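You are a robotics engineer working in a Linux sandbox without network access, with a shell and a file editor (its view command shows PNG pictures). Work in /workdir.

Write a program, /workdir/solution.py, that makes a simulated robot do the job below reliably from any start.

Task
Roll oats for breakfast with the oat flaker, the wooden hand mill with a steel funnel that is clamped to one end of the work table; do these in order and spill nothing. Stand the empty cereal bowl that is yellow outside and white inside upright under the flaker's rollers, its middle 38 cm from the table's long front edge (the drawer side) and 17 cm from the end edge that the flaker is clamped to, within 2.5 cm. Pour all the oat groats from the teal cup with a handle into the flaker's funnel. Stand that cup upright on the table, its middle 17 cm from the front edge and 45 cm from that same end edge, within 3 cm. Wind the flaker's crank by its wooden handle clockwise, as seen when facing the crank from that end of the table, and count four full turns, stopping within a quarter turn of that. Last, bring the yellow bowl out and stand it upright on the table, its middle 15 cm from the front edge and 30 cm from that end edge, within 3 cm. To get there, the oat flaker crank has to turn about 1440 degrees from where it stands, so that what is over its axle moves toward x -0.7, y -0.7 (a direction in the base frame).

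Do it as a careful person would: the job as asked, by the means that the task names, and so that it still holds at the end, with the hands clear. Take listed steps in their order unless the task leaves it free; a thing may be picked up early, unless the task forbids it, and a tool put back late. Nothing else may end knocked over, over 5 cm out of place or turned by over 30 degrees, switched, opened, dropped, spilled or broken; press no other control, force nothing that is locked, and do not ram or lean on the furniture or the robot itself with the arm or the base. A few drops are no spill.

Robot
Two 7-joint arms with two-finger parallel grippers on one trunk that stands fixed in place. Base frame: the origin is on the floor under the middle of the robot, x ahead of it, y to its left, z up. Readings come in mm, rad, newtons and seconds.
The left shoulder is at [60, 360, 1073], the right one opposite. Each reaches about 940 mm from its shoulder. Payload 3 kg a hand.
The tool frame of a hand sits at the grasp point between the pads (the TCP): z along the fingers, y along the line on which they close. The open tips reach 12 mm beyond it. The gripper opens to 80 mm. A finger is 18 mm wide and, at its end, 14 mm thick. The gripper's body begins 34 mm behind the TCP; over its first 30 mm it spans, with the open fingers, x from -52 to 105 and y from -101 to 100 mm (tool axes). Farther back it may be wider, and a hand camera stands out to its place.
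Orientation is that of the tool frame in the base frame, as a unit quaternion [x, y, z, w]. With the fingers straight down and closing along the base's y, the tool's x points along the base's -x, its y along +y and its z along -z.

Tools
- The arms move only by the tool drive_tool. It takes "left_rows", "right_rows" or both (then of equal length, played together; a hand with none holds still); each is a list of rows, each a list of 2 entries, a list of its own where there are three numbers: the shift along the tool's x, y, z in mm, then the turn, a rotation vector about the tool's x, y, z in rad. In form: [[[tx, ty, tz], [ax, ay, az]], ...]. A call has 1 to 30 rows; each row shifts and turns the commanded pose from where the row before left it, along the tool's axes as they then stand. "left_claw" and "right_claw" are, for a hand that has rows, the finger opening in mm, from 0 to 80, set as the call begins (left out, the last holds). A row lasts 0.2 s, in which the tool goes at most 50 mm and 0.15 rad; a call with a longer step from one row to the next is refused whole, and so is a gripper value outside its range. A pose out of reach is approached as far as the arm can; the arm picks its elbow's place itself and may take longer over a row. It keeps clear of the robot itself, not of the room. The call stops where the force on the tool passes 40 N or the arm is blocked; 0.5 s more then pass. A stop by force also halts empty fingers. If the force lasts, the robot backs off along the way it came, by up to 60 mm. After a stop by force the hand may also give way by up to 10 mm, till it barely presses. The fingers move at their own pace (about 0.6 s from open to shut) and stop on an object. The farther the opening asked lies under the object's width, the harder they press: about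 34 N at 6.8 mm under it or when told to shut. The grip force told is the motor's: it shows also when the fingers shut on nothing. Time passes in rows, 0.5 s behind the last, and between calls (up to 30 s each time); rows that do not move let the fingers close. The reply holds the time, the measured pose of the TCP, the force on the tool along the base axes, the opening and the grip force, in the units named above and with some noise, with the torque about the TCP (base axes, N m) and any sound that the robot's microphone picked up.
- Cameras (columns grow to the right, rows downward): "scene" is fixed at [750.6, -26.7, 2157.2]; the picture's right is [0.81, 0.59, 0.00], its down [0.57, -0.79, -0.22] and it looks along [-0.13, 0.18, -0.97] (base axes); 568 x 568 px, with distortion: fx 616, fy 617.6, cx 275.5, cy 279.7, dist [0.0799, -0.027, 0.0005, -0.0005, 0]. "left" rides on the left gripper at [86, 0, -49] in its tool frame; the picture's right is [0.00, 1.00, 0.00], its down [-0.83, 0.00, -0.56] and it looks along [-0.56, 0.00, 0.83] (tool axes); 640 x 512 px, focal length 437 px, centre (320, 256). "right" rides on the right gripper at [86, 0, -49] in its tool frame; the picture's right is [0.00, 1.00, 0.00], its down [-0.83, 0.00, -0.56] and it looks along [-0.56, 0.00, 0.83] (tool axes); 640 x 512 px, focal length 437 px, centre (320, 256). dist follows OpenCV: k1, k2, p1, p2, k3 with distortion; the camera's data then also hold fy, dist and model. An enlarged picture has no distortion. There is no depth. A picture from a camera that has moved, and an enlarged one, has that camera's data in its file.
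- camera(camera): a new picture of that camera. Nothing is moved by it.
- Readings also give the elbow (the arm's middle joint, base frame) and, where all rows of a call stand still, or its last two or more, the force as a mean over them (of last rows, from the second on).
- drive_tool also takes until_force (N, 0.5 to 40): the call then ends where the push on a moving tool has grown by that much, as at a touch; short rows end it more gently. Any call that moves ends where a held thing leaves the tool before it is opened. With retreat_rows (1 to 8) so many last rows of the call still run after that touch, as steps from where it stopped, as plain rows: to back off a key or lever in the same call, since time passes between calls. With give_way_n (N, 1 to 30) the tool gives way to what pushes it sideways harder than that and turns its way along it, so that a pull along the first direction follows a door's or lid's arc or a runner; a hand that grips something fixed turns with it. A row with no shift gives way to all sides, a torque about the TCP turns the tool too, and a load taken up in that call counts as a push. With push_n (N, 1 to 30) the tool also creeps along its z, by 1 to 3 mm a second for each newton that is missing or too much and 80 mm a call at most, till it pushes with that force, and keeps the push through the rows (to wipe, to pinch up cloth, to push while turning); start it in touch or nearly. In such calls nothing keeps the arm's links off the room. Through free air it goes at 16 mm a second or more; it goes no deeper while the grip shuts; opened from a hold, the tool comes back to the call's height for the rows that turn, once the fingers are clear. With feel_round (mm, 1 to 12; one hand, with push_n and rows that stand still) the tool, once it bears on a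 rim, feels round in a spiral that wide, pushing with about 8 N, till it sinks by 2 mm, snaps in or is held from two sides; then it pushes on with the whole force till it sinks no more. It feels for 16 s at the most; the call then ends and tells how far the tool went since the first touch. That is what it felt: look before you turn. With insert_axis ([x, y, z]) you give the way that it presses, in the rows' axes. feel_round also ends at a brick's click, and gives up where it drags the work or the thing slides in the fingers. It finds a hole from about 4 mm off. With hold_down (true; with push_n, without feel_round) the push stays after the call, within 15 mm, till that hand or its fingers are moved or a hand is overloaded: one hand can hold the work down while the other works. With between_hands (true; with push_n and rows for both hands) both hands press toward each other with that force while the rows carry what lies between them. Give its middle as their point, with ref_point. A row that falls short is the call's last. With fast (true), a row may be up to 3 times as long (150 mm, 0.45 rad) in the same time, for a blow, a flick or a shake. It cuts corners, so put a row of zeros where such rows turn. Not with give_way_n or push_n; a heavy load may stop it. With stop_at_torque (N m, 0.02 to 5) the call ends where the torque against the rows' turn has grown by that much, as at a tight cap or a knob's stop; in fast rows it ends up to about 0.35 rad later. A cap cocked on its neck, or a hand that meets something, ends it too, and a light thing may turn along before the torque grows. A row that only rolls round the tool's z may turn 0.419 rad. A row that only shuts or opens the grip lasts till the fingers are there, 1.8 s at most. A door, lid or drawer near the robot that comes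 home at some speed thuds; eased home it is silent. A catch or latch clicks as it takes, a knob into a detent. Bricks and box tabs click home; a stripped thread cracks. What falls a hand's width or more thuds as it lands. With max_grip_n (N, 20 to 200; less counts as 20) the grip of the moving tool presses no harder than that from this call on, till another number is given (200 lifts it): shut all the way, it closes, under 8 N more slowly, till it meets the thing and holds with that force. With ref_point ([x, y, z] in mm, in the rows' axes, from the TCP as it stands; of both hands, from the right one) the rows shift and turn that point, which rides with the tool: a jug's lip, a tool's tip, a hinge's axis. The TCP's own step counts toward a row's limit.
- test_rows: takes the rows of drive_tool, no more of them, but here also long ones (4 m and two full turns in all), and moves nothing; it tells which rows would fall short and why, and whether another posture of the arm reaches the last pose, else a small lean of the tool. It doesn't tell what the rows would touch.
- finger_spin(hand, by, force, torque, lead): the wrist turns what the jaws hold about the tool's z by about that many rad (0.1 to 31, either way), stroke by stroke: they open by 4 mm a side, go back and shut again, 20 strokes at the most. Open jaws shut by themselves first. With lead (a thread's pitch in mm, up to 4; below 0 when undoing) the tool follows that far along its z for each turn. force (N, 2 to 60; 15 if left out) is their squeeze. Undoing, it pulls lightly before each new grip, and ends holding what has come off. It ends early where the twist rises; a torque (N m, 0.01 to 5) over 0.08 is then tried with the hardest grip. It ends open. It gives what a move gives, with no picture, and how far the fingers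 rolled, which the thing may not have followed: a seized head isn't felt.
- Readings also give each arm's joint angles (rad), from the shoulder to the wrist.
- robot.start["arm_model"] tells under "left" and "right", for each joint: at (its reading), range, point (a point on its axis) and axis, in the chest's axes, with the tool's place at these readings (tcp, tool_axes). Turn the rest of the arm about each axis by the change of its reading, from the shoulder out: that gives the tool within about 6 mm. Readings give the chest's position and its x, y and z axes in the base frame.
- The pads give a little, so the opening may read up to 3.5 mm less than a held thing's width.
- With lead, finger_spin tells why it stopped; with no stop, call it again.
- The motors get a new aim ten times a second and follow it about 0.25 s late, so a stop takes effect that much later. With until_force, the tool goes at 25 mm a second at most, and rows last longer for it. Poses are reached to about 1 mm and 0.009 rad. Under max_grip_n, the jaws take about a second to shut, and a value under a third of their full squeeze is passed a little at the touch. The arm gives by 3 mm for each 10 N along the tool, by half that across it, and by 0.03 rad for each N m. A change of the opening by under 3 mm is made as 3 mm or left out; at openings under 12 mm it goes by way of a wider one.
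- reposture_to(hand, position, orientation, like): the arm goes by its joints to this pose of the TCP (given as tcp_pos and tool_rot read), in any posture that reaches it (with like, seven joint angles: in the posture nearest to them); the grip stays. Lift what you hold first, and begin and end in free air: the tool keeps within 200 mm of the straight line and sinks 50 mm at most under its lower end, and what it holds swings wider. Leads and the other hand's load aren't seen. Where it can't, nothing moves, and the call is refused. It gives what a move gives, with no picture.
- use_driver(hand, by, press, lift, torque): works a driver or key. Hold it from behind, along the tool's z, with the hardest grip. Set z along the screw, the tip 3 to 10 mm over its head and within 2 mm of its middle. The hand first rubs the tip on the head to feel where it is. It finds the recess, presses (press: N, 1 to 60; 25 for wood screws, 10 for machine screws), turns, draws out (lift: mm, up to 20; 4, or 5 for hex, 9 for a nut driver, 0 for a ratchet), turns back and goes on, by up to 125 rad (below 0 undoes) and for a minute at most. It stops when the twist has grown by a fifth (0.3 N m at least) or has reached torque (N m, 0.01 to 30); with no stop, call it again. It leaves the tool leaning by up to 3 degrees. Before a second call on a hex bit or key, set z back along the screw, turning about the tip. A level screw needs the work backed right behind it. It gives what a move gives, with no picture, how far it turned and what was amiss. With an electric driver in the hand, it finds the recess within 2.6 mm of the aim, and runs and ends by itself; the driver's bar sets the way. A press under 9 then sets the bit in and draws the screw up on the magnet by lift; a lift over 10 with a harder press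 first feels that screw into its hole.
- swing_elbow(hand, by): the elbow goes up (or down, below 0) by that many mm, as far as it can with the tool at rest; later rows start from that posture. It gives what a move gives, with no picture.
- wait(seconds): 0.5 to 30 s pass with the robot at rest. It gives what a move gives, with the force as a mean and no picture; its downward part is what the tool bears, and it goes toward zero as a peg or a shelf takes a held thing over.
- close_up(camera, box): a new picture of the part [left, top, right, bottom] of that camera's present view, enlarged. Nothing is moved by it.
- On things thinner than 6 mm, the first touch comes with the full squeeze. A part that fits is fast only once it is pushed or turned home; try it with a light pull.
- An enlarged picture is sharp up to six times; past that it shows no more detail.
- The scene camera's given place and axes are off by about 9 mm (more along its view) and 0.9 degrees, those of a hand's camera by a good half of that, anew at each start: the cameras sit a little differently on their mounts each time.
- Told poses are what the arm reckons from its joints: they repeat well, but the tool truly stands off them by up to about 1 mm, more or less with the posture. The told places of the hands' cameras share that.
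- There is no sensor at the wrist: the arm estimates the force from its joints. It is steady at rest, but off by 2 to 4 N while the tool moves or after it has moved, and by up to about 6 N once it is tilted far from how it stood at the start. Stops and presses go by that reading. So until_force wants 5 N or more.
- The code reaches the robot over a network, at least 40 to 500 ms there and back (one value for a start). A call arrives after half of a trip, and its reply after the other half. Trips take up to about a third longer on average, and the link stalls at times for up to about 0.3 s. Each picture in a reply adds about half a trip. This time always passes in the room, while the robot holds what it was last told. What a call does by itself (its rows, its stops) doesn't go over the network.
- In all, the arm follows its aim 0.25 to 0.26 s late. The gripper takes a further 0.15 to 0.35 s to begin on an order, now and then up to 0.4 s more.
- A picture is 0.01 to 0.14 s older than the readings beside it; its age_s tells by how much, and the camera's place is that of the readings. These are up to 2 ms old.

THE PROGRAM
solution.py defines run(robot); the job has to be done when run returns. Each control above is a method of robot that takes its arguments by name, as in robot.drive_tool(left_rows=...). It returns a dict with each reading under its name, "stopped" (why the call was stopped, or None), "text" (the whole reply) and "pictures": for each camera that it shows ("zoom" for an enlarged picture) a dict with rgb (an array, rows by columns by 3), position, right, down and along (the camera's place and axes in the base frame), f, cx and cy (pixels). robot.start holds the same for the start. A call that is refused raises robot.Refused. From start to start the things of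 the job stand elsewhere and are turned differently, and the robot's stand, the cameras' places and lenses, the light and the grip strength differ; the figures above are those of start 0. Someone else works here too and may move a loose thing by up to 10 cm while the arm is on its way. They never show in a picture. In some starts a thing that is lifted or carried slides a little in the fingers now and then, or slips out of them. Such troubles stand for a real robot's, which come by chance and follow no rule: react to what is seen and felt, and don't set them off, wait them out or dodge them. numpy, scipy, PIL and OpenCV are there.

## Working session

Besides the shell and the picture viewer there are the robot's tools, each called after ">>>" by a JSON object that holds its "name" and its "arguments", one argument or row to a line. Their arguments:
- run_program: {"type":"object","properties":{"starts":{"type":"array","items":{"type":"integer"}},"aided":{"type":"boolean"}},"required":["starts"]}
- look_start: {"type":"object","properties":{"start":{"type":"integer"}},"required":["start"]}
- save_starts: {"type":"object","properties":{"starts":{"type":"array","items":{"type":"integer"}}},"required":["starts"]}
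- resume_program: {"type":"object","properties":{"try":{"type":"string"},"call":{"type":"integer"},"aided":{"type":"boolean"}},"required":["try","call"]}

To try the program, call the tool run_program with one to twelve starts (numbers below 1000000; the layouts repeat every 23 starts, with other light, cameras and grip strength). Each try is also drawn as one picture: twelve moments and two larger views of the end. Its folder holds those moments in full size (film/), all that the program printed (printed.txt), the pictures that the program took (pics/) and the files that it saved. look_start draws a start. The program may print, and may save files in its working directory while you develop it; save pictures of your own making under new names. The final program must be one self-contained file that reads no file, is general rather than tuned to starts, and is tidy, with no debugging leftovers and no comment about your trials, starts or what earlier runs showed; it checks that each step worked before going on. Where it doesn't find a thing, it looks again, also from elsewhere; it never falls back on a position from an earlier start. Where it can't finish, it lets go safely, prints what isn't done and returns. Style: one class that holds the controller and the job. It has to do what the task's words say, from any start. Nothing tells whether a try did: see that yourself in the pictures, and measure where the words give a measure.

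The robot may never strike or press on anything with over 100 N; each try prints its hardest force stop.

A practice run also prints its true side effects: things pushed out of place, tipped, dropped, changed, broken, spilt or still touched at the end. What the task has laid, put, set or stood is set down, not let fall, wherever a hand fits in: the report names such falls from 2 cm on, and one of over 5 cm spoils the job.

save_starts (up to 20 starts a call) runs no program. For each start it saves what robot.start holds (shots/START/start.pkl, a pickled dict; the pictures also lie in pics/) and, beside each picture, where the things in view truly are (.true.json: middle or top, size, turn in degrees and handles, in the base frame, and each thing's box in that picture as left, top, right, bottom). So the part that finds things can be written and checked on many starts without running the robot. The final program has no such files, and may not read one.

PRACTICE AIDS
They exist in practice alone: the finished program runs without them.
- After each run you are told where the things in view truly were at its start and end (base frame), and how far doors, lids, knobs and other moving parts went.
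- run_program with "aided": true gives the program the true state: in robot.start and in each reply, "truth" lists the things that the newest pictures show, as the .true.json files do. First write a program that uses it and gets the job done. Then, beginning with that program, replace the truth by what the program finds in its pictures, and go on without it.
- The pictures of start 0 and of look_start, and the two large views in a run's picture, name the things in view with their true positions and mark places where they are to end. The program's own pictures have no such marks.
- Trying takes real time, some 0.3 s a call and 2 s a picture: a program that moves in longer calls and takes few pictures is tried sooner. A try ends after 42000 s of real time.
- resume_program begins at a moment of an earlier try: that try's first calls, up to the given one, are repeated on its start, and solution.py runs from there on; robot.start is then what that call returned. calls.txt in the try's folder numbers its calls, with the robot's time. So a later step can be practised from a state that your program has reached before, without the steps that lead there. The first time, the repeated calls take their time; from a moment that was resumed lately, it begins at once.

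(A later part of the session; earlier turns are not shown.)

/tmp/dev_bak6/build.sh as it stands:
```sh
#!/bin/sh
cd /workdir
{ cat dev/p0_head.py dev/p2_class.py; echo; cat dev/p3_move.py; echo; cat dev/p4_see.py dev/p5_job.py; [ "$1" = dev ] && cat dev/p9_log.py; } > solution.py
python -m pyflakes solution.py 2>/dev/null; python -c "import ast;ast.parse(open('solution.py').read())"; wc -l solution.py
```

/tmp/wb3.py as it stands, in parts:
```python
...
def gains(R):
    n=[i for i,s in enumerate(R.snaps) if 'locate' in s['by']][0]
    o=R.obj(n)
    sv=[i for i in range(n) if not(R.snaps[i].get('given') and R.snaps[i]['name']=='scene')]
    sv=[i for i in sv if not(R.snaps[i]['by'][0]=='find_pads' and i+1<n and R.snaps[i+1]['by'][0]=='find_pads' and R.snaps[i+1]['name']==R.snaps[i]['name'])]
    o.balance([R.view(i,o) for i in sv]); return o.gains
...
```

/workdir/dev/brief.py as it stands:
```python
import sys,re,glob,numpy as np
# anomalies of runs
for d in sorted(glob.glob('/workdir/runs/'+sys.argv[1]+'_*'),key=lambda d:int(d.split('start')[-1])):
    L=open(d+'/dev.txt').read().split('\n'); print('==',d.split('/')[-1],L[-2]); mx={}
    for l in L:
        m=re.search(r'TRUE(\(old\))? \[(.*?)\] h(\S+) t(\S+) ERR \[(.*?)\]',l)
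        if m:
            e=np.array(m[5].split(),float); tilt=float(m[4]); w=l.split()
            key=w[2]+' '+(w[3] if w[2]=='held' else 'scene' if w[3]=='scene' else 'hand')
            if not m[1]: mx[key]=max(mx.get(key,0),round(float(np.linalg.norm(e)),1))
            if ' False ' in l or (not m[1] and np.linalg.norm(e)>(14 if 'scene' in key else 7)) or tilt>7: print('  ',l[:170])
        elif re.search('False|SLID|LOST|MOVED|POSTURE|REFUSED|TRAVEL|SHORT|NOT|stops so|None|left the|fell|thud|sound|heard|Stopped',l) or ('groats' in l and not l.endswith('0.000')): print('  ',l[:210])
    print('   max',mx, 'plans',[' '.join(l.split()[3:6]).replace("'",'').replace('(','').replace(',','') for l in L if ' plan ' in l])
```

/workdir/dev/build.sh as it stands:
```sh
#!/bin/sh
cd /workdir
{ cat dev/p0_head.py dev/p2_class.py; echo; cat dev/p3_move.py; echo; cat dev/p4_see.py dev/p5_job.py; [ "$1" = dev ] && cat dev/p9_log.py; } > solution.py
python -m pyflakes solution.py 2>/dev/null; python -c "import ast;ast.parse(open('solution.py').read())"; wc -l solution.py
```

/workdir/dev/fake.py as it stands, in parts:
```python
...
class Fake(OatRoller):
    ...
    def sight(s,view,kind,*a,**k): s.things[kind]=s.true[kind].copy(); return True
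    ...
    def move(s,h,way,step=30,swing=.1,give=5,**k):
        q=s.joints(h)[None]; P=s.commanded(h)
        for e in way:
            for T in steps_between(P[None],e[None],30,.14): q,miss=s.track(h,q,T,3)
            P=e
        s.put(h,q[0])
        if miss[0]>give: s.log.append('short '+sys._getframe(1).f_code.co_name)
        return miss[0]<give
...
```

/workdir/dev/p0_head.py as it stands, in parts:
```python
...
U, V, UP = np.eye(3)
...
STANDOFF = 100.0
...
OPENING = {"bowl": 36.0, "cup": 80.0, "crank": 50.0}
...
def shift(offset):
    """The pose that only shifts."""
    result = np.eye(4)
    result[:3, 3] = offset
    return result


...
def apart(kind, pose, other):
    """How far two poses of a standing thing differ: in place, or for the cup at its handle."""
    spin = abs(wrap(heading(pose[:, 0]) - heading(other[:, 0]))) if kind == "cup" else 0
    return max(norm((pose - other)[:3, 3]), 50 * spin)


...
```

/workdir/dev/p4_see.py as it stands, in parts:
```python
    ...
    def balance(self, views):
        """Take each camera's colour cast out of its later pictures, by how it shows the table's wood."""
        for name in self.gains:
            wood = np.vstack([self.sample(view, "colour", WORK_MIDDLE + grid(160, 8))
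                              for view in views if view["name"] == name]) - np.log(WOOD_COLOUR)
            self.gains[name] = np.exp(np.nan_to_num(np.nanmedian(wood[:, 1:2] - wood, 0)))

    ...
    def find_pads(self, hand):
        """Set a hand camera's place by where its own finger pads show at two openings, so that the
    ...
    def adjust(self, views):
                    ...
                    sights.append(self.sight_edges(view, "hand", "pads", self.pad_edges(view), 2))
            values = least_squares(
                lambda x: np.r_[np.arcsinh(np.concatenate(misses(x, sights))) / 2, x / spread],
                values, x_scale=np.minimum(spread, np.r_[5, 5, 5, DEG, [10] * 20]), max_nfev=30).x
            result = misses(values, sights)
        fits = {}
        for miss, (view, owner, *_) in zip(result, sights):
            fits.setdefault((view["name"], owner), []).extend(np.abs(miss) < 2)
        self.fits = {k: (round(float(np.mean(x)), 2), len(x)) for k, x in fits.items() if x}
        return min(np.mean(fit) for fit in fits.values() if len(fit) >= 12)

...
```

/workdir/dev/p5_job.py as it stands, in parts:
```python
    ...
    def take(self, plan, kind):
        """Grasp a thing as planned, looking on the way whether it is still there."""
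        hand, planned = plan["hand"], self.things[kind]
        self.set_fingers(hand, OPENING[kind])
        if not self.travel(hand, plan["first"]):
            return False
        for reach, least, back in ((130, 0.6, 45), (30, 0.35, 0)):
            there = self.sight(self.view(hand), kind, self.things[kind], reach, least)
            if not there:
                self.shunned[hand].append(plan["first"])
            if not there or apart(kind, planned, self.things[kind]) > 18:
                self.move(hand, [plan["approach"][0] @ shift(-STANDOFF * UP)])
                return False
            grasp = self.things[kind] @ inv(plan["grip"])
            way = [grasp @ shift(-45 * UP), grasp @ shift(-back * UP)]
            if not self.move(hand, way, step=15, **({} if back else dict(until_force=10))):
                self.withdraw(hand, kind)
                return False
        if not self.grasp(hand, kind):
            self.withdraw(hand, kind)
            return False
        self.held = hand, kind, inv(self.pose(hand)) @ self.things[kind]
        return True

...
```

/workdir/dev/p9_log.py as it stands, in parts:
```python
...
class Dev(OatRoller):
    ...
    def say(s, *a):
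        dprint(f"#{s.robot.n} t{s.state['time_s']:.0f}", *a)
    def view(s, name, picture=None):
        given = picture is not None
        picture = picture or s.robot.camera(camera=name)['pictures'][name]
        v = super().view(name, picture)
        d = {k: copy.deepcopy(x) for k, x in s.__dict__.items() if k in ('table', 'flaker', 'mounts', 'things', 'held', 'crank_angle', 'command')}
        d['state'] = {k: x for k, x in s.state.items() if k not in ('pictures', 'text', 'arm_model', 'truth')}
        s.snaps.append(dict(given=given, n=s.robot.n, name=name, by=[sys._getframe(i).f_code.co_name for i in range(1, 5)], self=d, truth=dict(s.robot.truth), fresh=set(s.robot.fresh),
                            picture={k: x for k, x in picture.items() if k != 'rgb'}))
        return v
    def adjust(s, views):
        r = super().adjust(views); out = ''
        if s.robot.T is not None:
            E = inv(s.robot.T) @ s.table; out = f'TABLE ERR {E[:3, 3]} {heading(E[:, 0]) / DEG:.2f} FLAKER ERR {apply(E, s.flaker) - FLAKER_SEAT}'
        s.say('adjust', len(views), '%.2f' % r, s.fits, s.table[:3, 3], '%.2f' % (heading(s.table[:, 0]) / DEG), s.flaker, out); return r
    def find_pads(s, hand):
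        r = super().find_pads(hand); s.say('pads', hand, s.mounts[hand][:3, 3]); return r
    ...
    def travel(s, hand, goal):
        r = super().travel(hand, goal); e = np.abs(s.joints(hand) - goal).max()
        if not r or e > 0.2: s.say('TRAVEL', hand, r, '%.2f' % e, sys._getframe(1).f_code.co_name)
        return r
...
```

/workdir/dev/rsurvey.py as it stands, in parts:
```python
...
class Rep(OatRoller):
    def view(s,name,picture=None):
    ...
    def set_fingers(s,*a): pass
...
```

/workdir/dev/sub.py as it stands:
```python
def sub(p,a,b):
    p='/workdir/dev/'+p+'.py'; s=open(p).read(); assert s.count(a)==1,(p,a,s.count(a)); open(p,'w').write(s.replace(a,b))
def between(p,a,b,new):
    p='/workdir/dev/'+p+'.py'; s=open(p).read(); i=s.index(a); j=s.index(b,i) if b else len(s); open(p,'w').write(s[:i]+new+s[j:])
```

```bash
cd /workdir; cat > /tmp/e.py <<'E'
exec(open('dev/sub.py').read())
between('p5_job','''        """Grasp a thing as planned, looking on the way whether it is still there."""''','''            grasp = self.things[kind] @ inv(plan["grip"])''',
'''        """Grasp a thing as planned, looking twice on the way whether it is still there. A thing
        that does not stand upright seems to shift between the two looks, and is left alone."""
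        hand, planned = plan["hand"], self.things[kind]
        self.set_fingers(hand, OPENING[kind])
        if not self.travel(hand, plan["first"]):
            return False
        for reach, least, most, back in ((130, 0.6, 18, 45), (30, 0.35, 7.5, 0)):
            before = self.things[kind]
            there = self.sight(self.view(hand), kind, before, reach, least)
            if not there:
                self.shunned[hand].append(plan["first"])
            now = self.things[kind]
            if not there or norm((now - before)[:3, 3]) > most or apart(kind, planned, now) > 18:
                self.move(hand, [plan["approach"][0] @ shift(-STANDOFF * UP)])
                return False
''')
sub('p5_job','''            grasp = self.things[kind] @ inv(plan["grip"])''','''            grasp = now @ inv(plan["grip"])''')
sub('p4_see','''        self.fits = {k: (round(float(np.mean(x)), 2), len(x)) for k, x in fits.items() if x}
''','')
sub('p9_log',"'%.2f' % r, s.fits, ","'%.2f' % r, ")
sub('p9_log',"('table', 'flaker', 'mounts', 'things',","('table', 'flaker', 'mounts', 'gains', 'things',")
sub('p9_log',"    def find_pads(s, hand):","    def balance(s, views):\n        super().balance(views); s.say('gains', {k: np.round(g, 2).tolist() for k, g in s.gains.items()})\n    def find_pads(s, hand):")
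E
python /tmp/e.py; grep -n "fits" dev/rsurvey.py dev/fake.py dev/brief.py; sh dev/build.sh dev; head -50 dev/fake.py
```

```text
dev/rsurvey.py:40:            if not ok or err>6 or o.q[-1]<0.65 or max(o.q[:-1])<.62: print(d[-13:],k,ok,'err %.1f'%err,'head %.1f'%(heading(E[:,0])/DEG),np.round(o.q,2).tolist(),{' '.join(a):b[0] for a,b in getattr(o,'fits',{}).items() if b[0]<.7},flush=True)
1547 solution.py
import sys,time; sys.path.insert(0,'/workdir/dev')
import truth as TR, numpy as np
exec(''.join(open(f'/workdir/dev/{n}.py').read()+'\n' for n in('p0_head','p2_class','p3_move','p4_see','p5_job')))
np.set_printoptions(suppress=True,precision=1,linewidth=220)
class Rb:
    class Refused(Exception): pass
    def wait(s,**k): return {}
class Fake(OatRoller):
    def put(s,h,q):
        s.state[h+'_joint angles']=q; P=s.table@s.forward(h,q[None])[0][0]
        s.state[h+'_tcp_pos']=P[:3,3]; s.state[h+'_tool_rot']=Rotation.from_matrix(P[:3,:3]).as_quat(); s.command[h]=P; s.state['stopped']=None
    def survey(s):
        s.log=[]; s.mingap=99
        for h in HANDS: s.put(h,s.joints(h))
        s.rest('right')
        if not s.look_at("left", s.flaker + UP * FUNNEL_TOP, 320, (66, 78, 90)): s.log.append('NOLOOK1')
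        s.rest('left')
        if not s.look_at("right", np.array([180, 140, 0]), 560, (60, 75, 90)): s.log.append('NOLOOK2')
        s.rest('right')
        if not s.look_at_crank(): s.log.append('NOLOOK3')
    def view(s,name,p=None): return dict(name=name)
    def sight(s,view,kind,*a,**k): s.things[kind]=s.true[kind].copy(); return True
    def reposture(s,h,q): s.put(h,q); return True
    def route(s,h,g):
        r=super().route(h,g)
        if r is None: s.log.append('NOROUTE '+h+' '+sys._getframe(2).f_code.co_name)
        return r
    def set_fingers(s,h,w): s.state[h+'_width']=w
    def grasp(s,h,kind): s.state[h+'_width']=WIDTH[kind]; return True
    def move(s,h,way,step=30,swing=.1,give=5,**k):
        q=s.joints(h)[None]; P=s.commanded(h)
        for e in way:
            for T in steps_between(P[None],e[None],30,.14): q,miss=s.track(h,q,T,3)
            P=e
        s.put(h,q[0])
        if miss[0]>give: s.log.append('short '+sys._getframe(1).f_code.co_name)
        return miss[0]<give
    def lower(s,spot):
        h,kind,grip=s.held; s.move(h,[spot@inv(grip)])
        s.true[kind]=shift([*s.rng.normal(0,2,2),0])@spot; s.things[kind]=s.true[kind].copy(); s.withdraw(h,kind)
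    def follows(s,*a): return True
    def rim_steps(s): return 0
    def slide(s,b): return 0
    def groats_in(s,*a): return 0
    def tip(s,plan,t): s.log.append('off %.0f'%(wrap(plan['lip'][1]-heading(s.held[2][2]))/DEG)); return super().tip(plan,t)
    def find_crank(s,v): return s.crank_angle,1
    def best_plan(s,pl):
        p=super().best_plan(pl); s.log.append(sys._getframe(1).f_code.co_name[:4]+(' %s%.1f'%(p['hand'][0],p['cost']) if p else ' NONE')); return p
def run1(seed):
    rng=np.random.default_rng(seed); d,t=TR.load(seed%23); r=Rb(); r.start=d; o=Fake(r); o.rng=rng
```

>>> {"name": "run_program", "arguments": {
  "starts": [2021,2064,2005,2049,2140,2131,2012,2102,38,35,30,2061],
  "aided": true
}}

```text
start 2021: the program ran to its end; ended at 313 s after 151 calls; force stops 0; side effects: groat cup tipped; picture: runs/038_start2021/film.png
truly, at the start (base frame, mm): cereal bowl middle [611.0, -58.0, 930.0], turned 139.0 degrees; work table top [1329.0, -368.0, 900.0], turned -45.0 degrees; groat scoop middle [835.0, -275.0, 935.0], turned -135.0 degrees; oat flaker hopper middle [714.0, 247.0, 1171.0], turned -135.0 degrees; oat flaker crank middle [616.0, 344.0, 1014.0], turned to 0.0 degrees (shut 0.0, open 360.0)
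truly, at the end (base frame, mm): cereal bowl middle [756.0, 183.0, 930.0], turned 113.0 degrees; work table top [1329.0, -368.0, 900.0], turned -45.0 degrees; groat scoop middle [800.0, -181.0, 925.0], turned -177.0 degrees; oat flaker hopper middle [714.0, 247.0, 1171.0], turned -135.0 degrees; oat flaker crank middle [616.0, 344.0, 1014.0], turned to 0.0 degrees (shut 0.0, open 360.0)
truly, parts that move: oat flaker crank turns from 0 (shut) to 360 (open) degrees: 0 at the start, 0 to 0 on the way, 0 at the end; left work table drawer slides from 0 (shut) to 429 (open) mm: 0 at the start, 0 to 0 on the way, 0 at the end
Stopped: the cup could not be emptied into the funnel. Not done: pouring the groats into the funnel; standing the cup at its place; winding the crank; bringing the bowl out.

start 2064: the program ran to its end; ended at 479 s after 238 calls; force stops 0; side effects: none; picture: runs/038_start2064/film.png
truly, at the start (base frame, mm): cereal bowl middle [506.0, -127.0, 930.0], turned 131.0 degrees; work table top [1188.0, -438.0, 900.0], turned -45.0 degrees; groat scoop middle [611.0, -232.0, 935.0], turned -135.0 degrees; oat flaker hopper middle [573.0, 177.0, 1171.0], turned -135.0 degrees; oat flaker crank middle [475.0, 273.0, 1014.0], turned to 0.0 degrees (shut 0.0, open 360.0)
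truly, at the end (base frame, mm): cereal bowl middle [551.0, -159.0, 930.0], turned 135.0 degrees; groat scoop middle [678.0, -236.0, 935.0], turned -107.0 degrees; oat flaker hopper middle [573.0, 177.0, 1171.0], turned -135.0 degrees; oat flaker crank middle [476.0, 274.0, 1014.0], turned to 1441.2 degrees (shut 0.0, open 360.0)
truly, parts that move: oat flaker crank turns from 0 (shut) to 360 (open) degrees: 0 at the start, 0 to 1441.2 on the way, 1441.2 at the end; left work table drawer slides from 0 (shut) to 429 (open) mm: 0 at the start, 0 to 0 on the way, 0 at the end
Done: the oats are rolled, and the cup and the bowl stand at their places.

start 2005: the program ran to its end; ended at 616 s after 280 calls; force stops 0; side effects: none; picture: runs/038_start2005/film.png
truly, at the start (base frame, mm): cereal bowl middle [680.0, -88.0, 930.0], turned 132.0 degrees; work table top [1400.0, -509.0, 900.0], turned -45.0 degrees; groat scoop middle [845.0, -359.0, 935.0], turned -135.0 degrees; oat flaker hopper middle [785.0, 106.0, 1171.0], turned -135.0 degrees; oat flaker crank middle [687.0, 202.0, 1014.0], turned to 0.0 degrees (shut 0.0, open 360.0)
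truly, at the end (base frame, mm): cereal bowl middle [764.0, -225.0, 930.0], turned 102.0 degrees; groat scoop middle [900.0, -323.0, 935.0], turned 156.0 degrees; oat flaker hopper middle [785.0, 106.0, 1171.0], turned -135.0 degrees; oat flaker crank middle [687.0, 202.0, 1014.0], turned to 1440.1 degrees (shut 0.0, open 360.0)
truly, parts that move: oat flaker crank turns from 0 (shut) to 360 (open) degrees: 0 at the start, 0 to 1440.1 on the way, 1440.1 at the end; left work table drawer slides from 0 (shut) to 429 (open) mm: 0 at the start, 0 to 0 on the way, 0 at the end
Done: the oats are rolled, and the cup and the bowl stand at their places.

start 2049: the program ran to its end; ended at 464 s after 238 calls; force stops 0; side effects: none; picture: runs/038_start2049/film.png
truly, at the start (base frame, mm): cereal bowl middle [491.0, 18.0, 930.0], turned 115.0 degrees; work table top [1259.0, -438.0, 900.0], turned -45.0 degrees; groat scoop middle [674.0, -358.0, 935.0], turned -135.0 degrees; oat flaker hopper middle [643.0, 177.0, 1171.0], turned -135.0 degrees; oat flaker crank middle [546.0, 273.0, 1014.0], turned to 0.0 degrees (shut 0.0, open 360.0)
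truly, at the end (base frame, mm): cereal bowl middle [620.0, -153.0, 930.0], turned 97.0 degrees; work table top [1259.0, -438.0, 900.0], turned -45.0 degrees; groat scoop middle [750.0, -241.0, 935.0], turned -125.0 degrees; oat flaker hopper middle [643.0, 177.0, 1171.0], turned -135.0 degrees; oat flaker crank middle [547.0, 274.0, 1014.0], turned to 1441.6 degrees (shut 0.0, open 360.0)
truly, parts that move: oat flaker crank turns from 0 (shut) to 360 (open) degrees: 0 at the start, 0 to 1441.6 on the way, 1441.6 at the end; left work table drawer slides from 0 (shut) to 429 (open) mm: 0 at the start, 0 to 0 on the way, 0 at the end; door lever turns from 0 (shut) to 40 (open) degrees: -0 at the start, -0 to -0 on the way, -0 at the end
Done: the oats are rolled, and the cup and the bowl stand at their places.

start 2140: the program ran to its end; ended at 463 s after 239 calls; force stops 0; side effects: none; picture: runs/038_start2140/film.png
truly, at the start (base frame, mm): cereal bowl middle [422.0, -84.0, 930.0], turned 42.0 degrees; work table top [1188.0, -438.0, 900.0], turned -45.0 degrees; groat scoop middle [521.0, -164.0, 935.0], turned -135.0 degrees; oat flaker hopper middle [573.0, 177.0, 1171.0], turned -135.0 degrees; oat flaker crank middle [475.0, 273.0, 1014.0], turned to 0.0 degrees (shut 0.0, open 360.0)
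truly, at the end (base frame, mm): cereal bowl middle [551.0, -154.0, 930.0], turned 46.0 degrees; groat scoop middle [677.0, -237.0, 935.0], turned -107.0 degrees; oat flaker hopper middle [573.0, 177.0, 1171.0], turned -135.0 degrees; oat flaker crank middle [476.0, 274.0, 1014.0], turned to 1441.5 degrees (shut 0.0, open 360.0)
truly, parts that move: oat flaker crank turns from 0 (shut) to 360 (open) degrees: 0 at the start, 0 to 1441.5 on the way, 1441.5 at the end; left work table drawer slides from 0 (shut) to 429 (open) mm: 0 at the start, 0 to 0 on the way, 0 at the end
Done: the oats are rolled, and the cup and the bowl stand at their places.

start 2131: the program ran to its end; ended at 586 s after 266 calls; force stops 0; side effects: none; picture: runs/038_start2131/film.png
truly, at the start (base frame, mm): cereal bowl middle [337.0, -57.0, 930.0], turned 31.0 degrees; work table top [1117.0, -509.0, 900.0], turned -45.0 degrees; groat scoop middle [589.0, -128.0, 935.0], turned -135.0 degrees; oat flaker hopper middle [502.0, 106.0, 1171.0], turned -135.0 degrees; oat flaker crank middle [404.0, 202.0, 1014.0], turned to 0.0 degrees (shut 0.0, open 360.0)
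truly, at the end (base frame, mm): cereal bowl middle [477.0, -223.0, 930.0], turned -14.0 degrees; groat scoop middle [605.0, -324.0, 935.0], turned 133.0 degrees; oat flaker hopper middle [502.0, 106.0, 1171.0], turned -135.0 degrees; oat flaker crank middle [405.0, 203.0, 1014.0], turned to 1440.6 degrees (shut 0.0, open 360.0)
truly, parts that move: oat flaker crank turns from 0 (shut) to 360 (open) degrees: 0 at the start, 0 to 1440.6 on the way, 1440.6 at the end; left work table drawer slides from 0 (shut) to 429 (open) mm: 0 at the start, 0 to 0 on the way, 0 at the end
Done: the oats are rolled, and the cup and the bowl stand at their places.

start 2012: the program ran to its end; ended at 555 s after 272 calls; force stops 0; side effects: none; picture: runs/038_start2012/film.png
truly, at the start (base frame, mm): cereal bowl middle [505.0, -85.0, 930.0], turned 26.0 degrees; work table top [1259.0, -509.0, 900.0], turned -45.0 degrees; groat scoop middle [751.0, -161.0, 935.0], turned -135.0 degrees; oat flaker hopper middle [643.0, 106.0, 1171.0], turned -135.0 degrees; oat flaker crank middle [546.0, 202.0, 1014.0], turned to 0.0 degrees (shut 0.0, open 360.0)
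truly, at the end (base frame, mm): cereal bowl middle [624.0, -224.0, 930.0], turned -8.0 degrees; work table top [1259.0, -509.0, 900.0], turned -45.0 degrees; groat scoop middle [755.0, -313.0, 935.0], turned 177.0 degrees; oat flaker hopper middle [643.0, 106.0, 1171.0], turned -135.0 degrees; oat flaker crank middle [545.0, 202.0, 1014.0], turned to 1439.2 degrees (shut 0.0, open 360.0)
truly, parts that move: oat flaker crank turns from 0 (shut) to 360 (open) degrees: 0 at the start, 0 to 1439.2 on the way, 1439.2 at the end; left work table drawer slides from 0 (shut) to 429 (open) mm: 0 at the start, 0 to 0 on the way, 0 at the end; door lever turns from 0 (shut) to 40 (open) degrees: -0 at the start, -0 to -0 on the way, -0 at the end
Done: the oats are rolled, and the cup and the bowl stand at their places.

start 2102: the program ran to its end; ended at 462 s after 240 calls; force stops 0; side effects: none; picture: runs/038_start2102/film.png
truly, at the start (base frame, mm): cereal bowl middle [377.0, -23.0, 930.0], turned -135.0 degrees; work table top [1188.0, -438.0, 900.0], turned -45.0 degrees; groat scoop middle [587.0, -70.0, 935.0], turned -135.0 degrees; oat flaker hopper middle [573.0, 177.0, 1171.0], turned -135.0 degrees; oat flaker crank middle [475.0, 273.0, 1014.0], turned to 0.0 degrees (shut 0.0, open 360.0)
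truly, at the end (base frame, mm): cereal bowl middle [550.0, -155.0, 930.0], turned -169.0 degrees; groat scoop middle [677.0, -234.0, 935.0], turned -104.0 degrees; oat flaker hopper middle [573.0, 177.0, 1171.0], turned -135.0 degrees; oat flaker crank middle [475.0, 273.0, 1014.0], turned to 1439.7 degrees (shut 0.0, open 360.0)
truly, parts that move: oat flaker crank turns from 0 (shut) to 360 (open) degrees: 0 at the start, 0 to 1439.7 on the way, 1439.7 at the end; left work table drawer slides from 0 (shut) to 429 (open) mm: 0 at the start, 0 to 0 on the way, 0 at the end
Done: the oats are rolled, and the cup and the bowl stand at their places.

start 38: the program ran to its end; ended at 541 s after 268 calls; force stops 0; side effects: none; picture: runs/038_start38/film.png
truly, at the start (base frame, mm): cereal bowl middle [337.0, -57.0, 930.0], turned 31.0 degrees; work table top [1117.0, -509.0, 900.0], turned -45.0 degrees; groat scoop middle [589.0, -128.0, 935.0], turned -135.0 degrees; oat flaker hopper middle [502.0, 106.0, 1171.0], turned -135.0 degrees; oat flaker crank middle [404.0, 202.0, 1014.0], turned to 0.0 degrees (shut 0.0, open 360.0)
truly, at the end (base frame, mm): cereal bowl middle [479.0, -229.0, 930.0], turned -19.0 degrees; work table top [1117.0, -509.0, 900.0], turned -45.0 degrees; groat scoop middle [607.0, -327.0, 935.0], turned 133.0 degrees; oat flaker hopper middle [502.0, 106.0, 1171.0], turned -135.0 degrees; oat flaker crank middle [404.0, 202.0, 1014.0], turned to 1439.6 degrees (shut 0.0, open 360.0)
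truly, parts that move: oat flaker crank turns from 0 (shut) to 360 (open) degrees: 0 at the start, -1 to 1439.6 on the way, 1439.6 at the end; left work table drawer slides from 0 (shut) to 429 (open) mm: 0 at the start, 0 to 0 on the way, 0 at the end
Done: the oats are rolled, and the cup and the bowl stand at their places.

start 35: the program ran to its end; ended at 538 s after 278 calls; force stops 0; side effects: none; picture: runs/038_start35/film.png
truly, at the start (base frame, mm): cereal bowl middle [562.0, -78.0, 930.0], turned 46.0 degrees; work table top [1329.0, -438.0, 900.0], turned -45.0 degrees; groat scoop middle [672.0, -280.0, 935.0], turned -135.0 degrees; oat flaker hopper middle [714.0, 177.0, 1171.0], turned -135.0 degrees; oat flaker crank middle [616.0, 273.0, 1014.0], turned to 0.0 degrees (shut 0.0, open 360.0)
truly, at the end (base frame, mm): cereal bowl middle [690.0, -152.0, 930.0], turned 54.0 degrees; groat scoop middle [827.0, -250.0, 935.0], turned 156.0 degrees; oat flaker hopper middle [714.0, 177.0, 1171.0], turned -135.0 degrees; oat flaker crank middle [616.0, 273.0, 1014.0], turned to 1440.0 degrees (shut 0.0, open 360.0)
truly, parts that move: oat flaker crank turns from 0 (shut) to 360 (open) degrees: 0 at the start, 0 to 1440 on the way, 1440 at the end; left work table drawer slides from 0 (shut) to 429 (open) mm: 0 at the start, 0 to 0 on the way, 0 at the end
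Done: the oats are rolled, and the cup and the bowl stand at their places.

start 30: the program ran to its end; ended at 437 s after 240 calls; force stops 0; side effects: none; picture: runs/038_start30/film.png
truly, at the start (base frame, mm): cereal bowl middle [535.0, -119.0, 930.0], turned 131.0 degrees; work table top [1188.0, -438.0, 900.0], turned -45.0 degrees; groat scoop middle [771.0, -329.0, 935.0], turned -135.0 degrees; oat flaker hopper middle [573.0, 177.0, 1171.0], turned -135.0 degrees; oat flaker crank middle [475.0, 273.0, 1014.0], turned to 0.0 degrees (shut 0.0, open 360.0)
truly, at the end (base frame, mm): cereal bowl middle [551.0, -149.0, 930.0], turned 101.0 degrees; work table top [1188.0, -438.0, 900.0], turned -45.0 degrees; groat scoop middle [677.0, -235.0, 935.0], turned -105.0 degrees; oat flaker hopper middle [573.0, 177.0, 1171.0], turned -135.0 degrees; oat flaker crank middle [477.0, 275.0, 1014.0], turned to 1442.3 degrees (shut 0.0, open 360.0)
truly, parts that move: oat flaker crank turns from 0 (shut) to 360 (open) degrees: 0 at the start, 0 to 1442.3 on the way, 1442.3 at the end; left work table drawer slides from 0 (shut) to 429 (open) mm: 0 at the start, 0 to 0 on the way, 0 at the end
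Done: the oats are rolled, and the cup and the bowl stand at their places.

start 2061: the program ran to its end; ended at 597 s after 270 calls; force stops 0; side effects: none; picture: runs/038_start2061/film.png
truly, at the start (base frame, mm): cereal bowl middle [655.0, 109.0, 930.0], turned 153.0 degrees; work table top [1329.0, -297.0, 900.0], turned -45.0 degrees; groat scoop middle [794.0, 17.0, 935.0], turned -135.0 degrees; oat flaker hopper middle [714.0, 318.0, 1171.0], turned -135.0 degrees; oat flaker crank middle [616.0, 414.0, 1014.0], turned to 0.0 degrees (shut 0.0, open 360.0)
truly, at the end (base frame, mm): cereal bowl middle [695.0, -17.0, 930.0], turned 149.0 degrees; work table top [1329.0, -297.0, 900.0], turned -45.0 degrees; groat scoop middle [825.0, -109.0, 935.0], turned 154.0 degrees; oat flaker hopper middle [714.0, 318.0, 1171.0], turned -135.0 degrees; oat flaker crank middle [616.0, 414.0, 1014.0], turned to 1439.8 degrees (shut 0.0, open 360.0)
truly, parts that move: oat flaker crank turns from 0 (shut) to 360 (open) degrees: 0 at the start, 0 to 1439.8 on the way, 1439.8 at the end; left work table drawer slides from 0 (shut) to 429 (open) mm: 0 at the start, 0 to 0 on the way, 0 at the end
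Done: the oats are rolled, and the cup and the bowl stand at their places.
```

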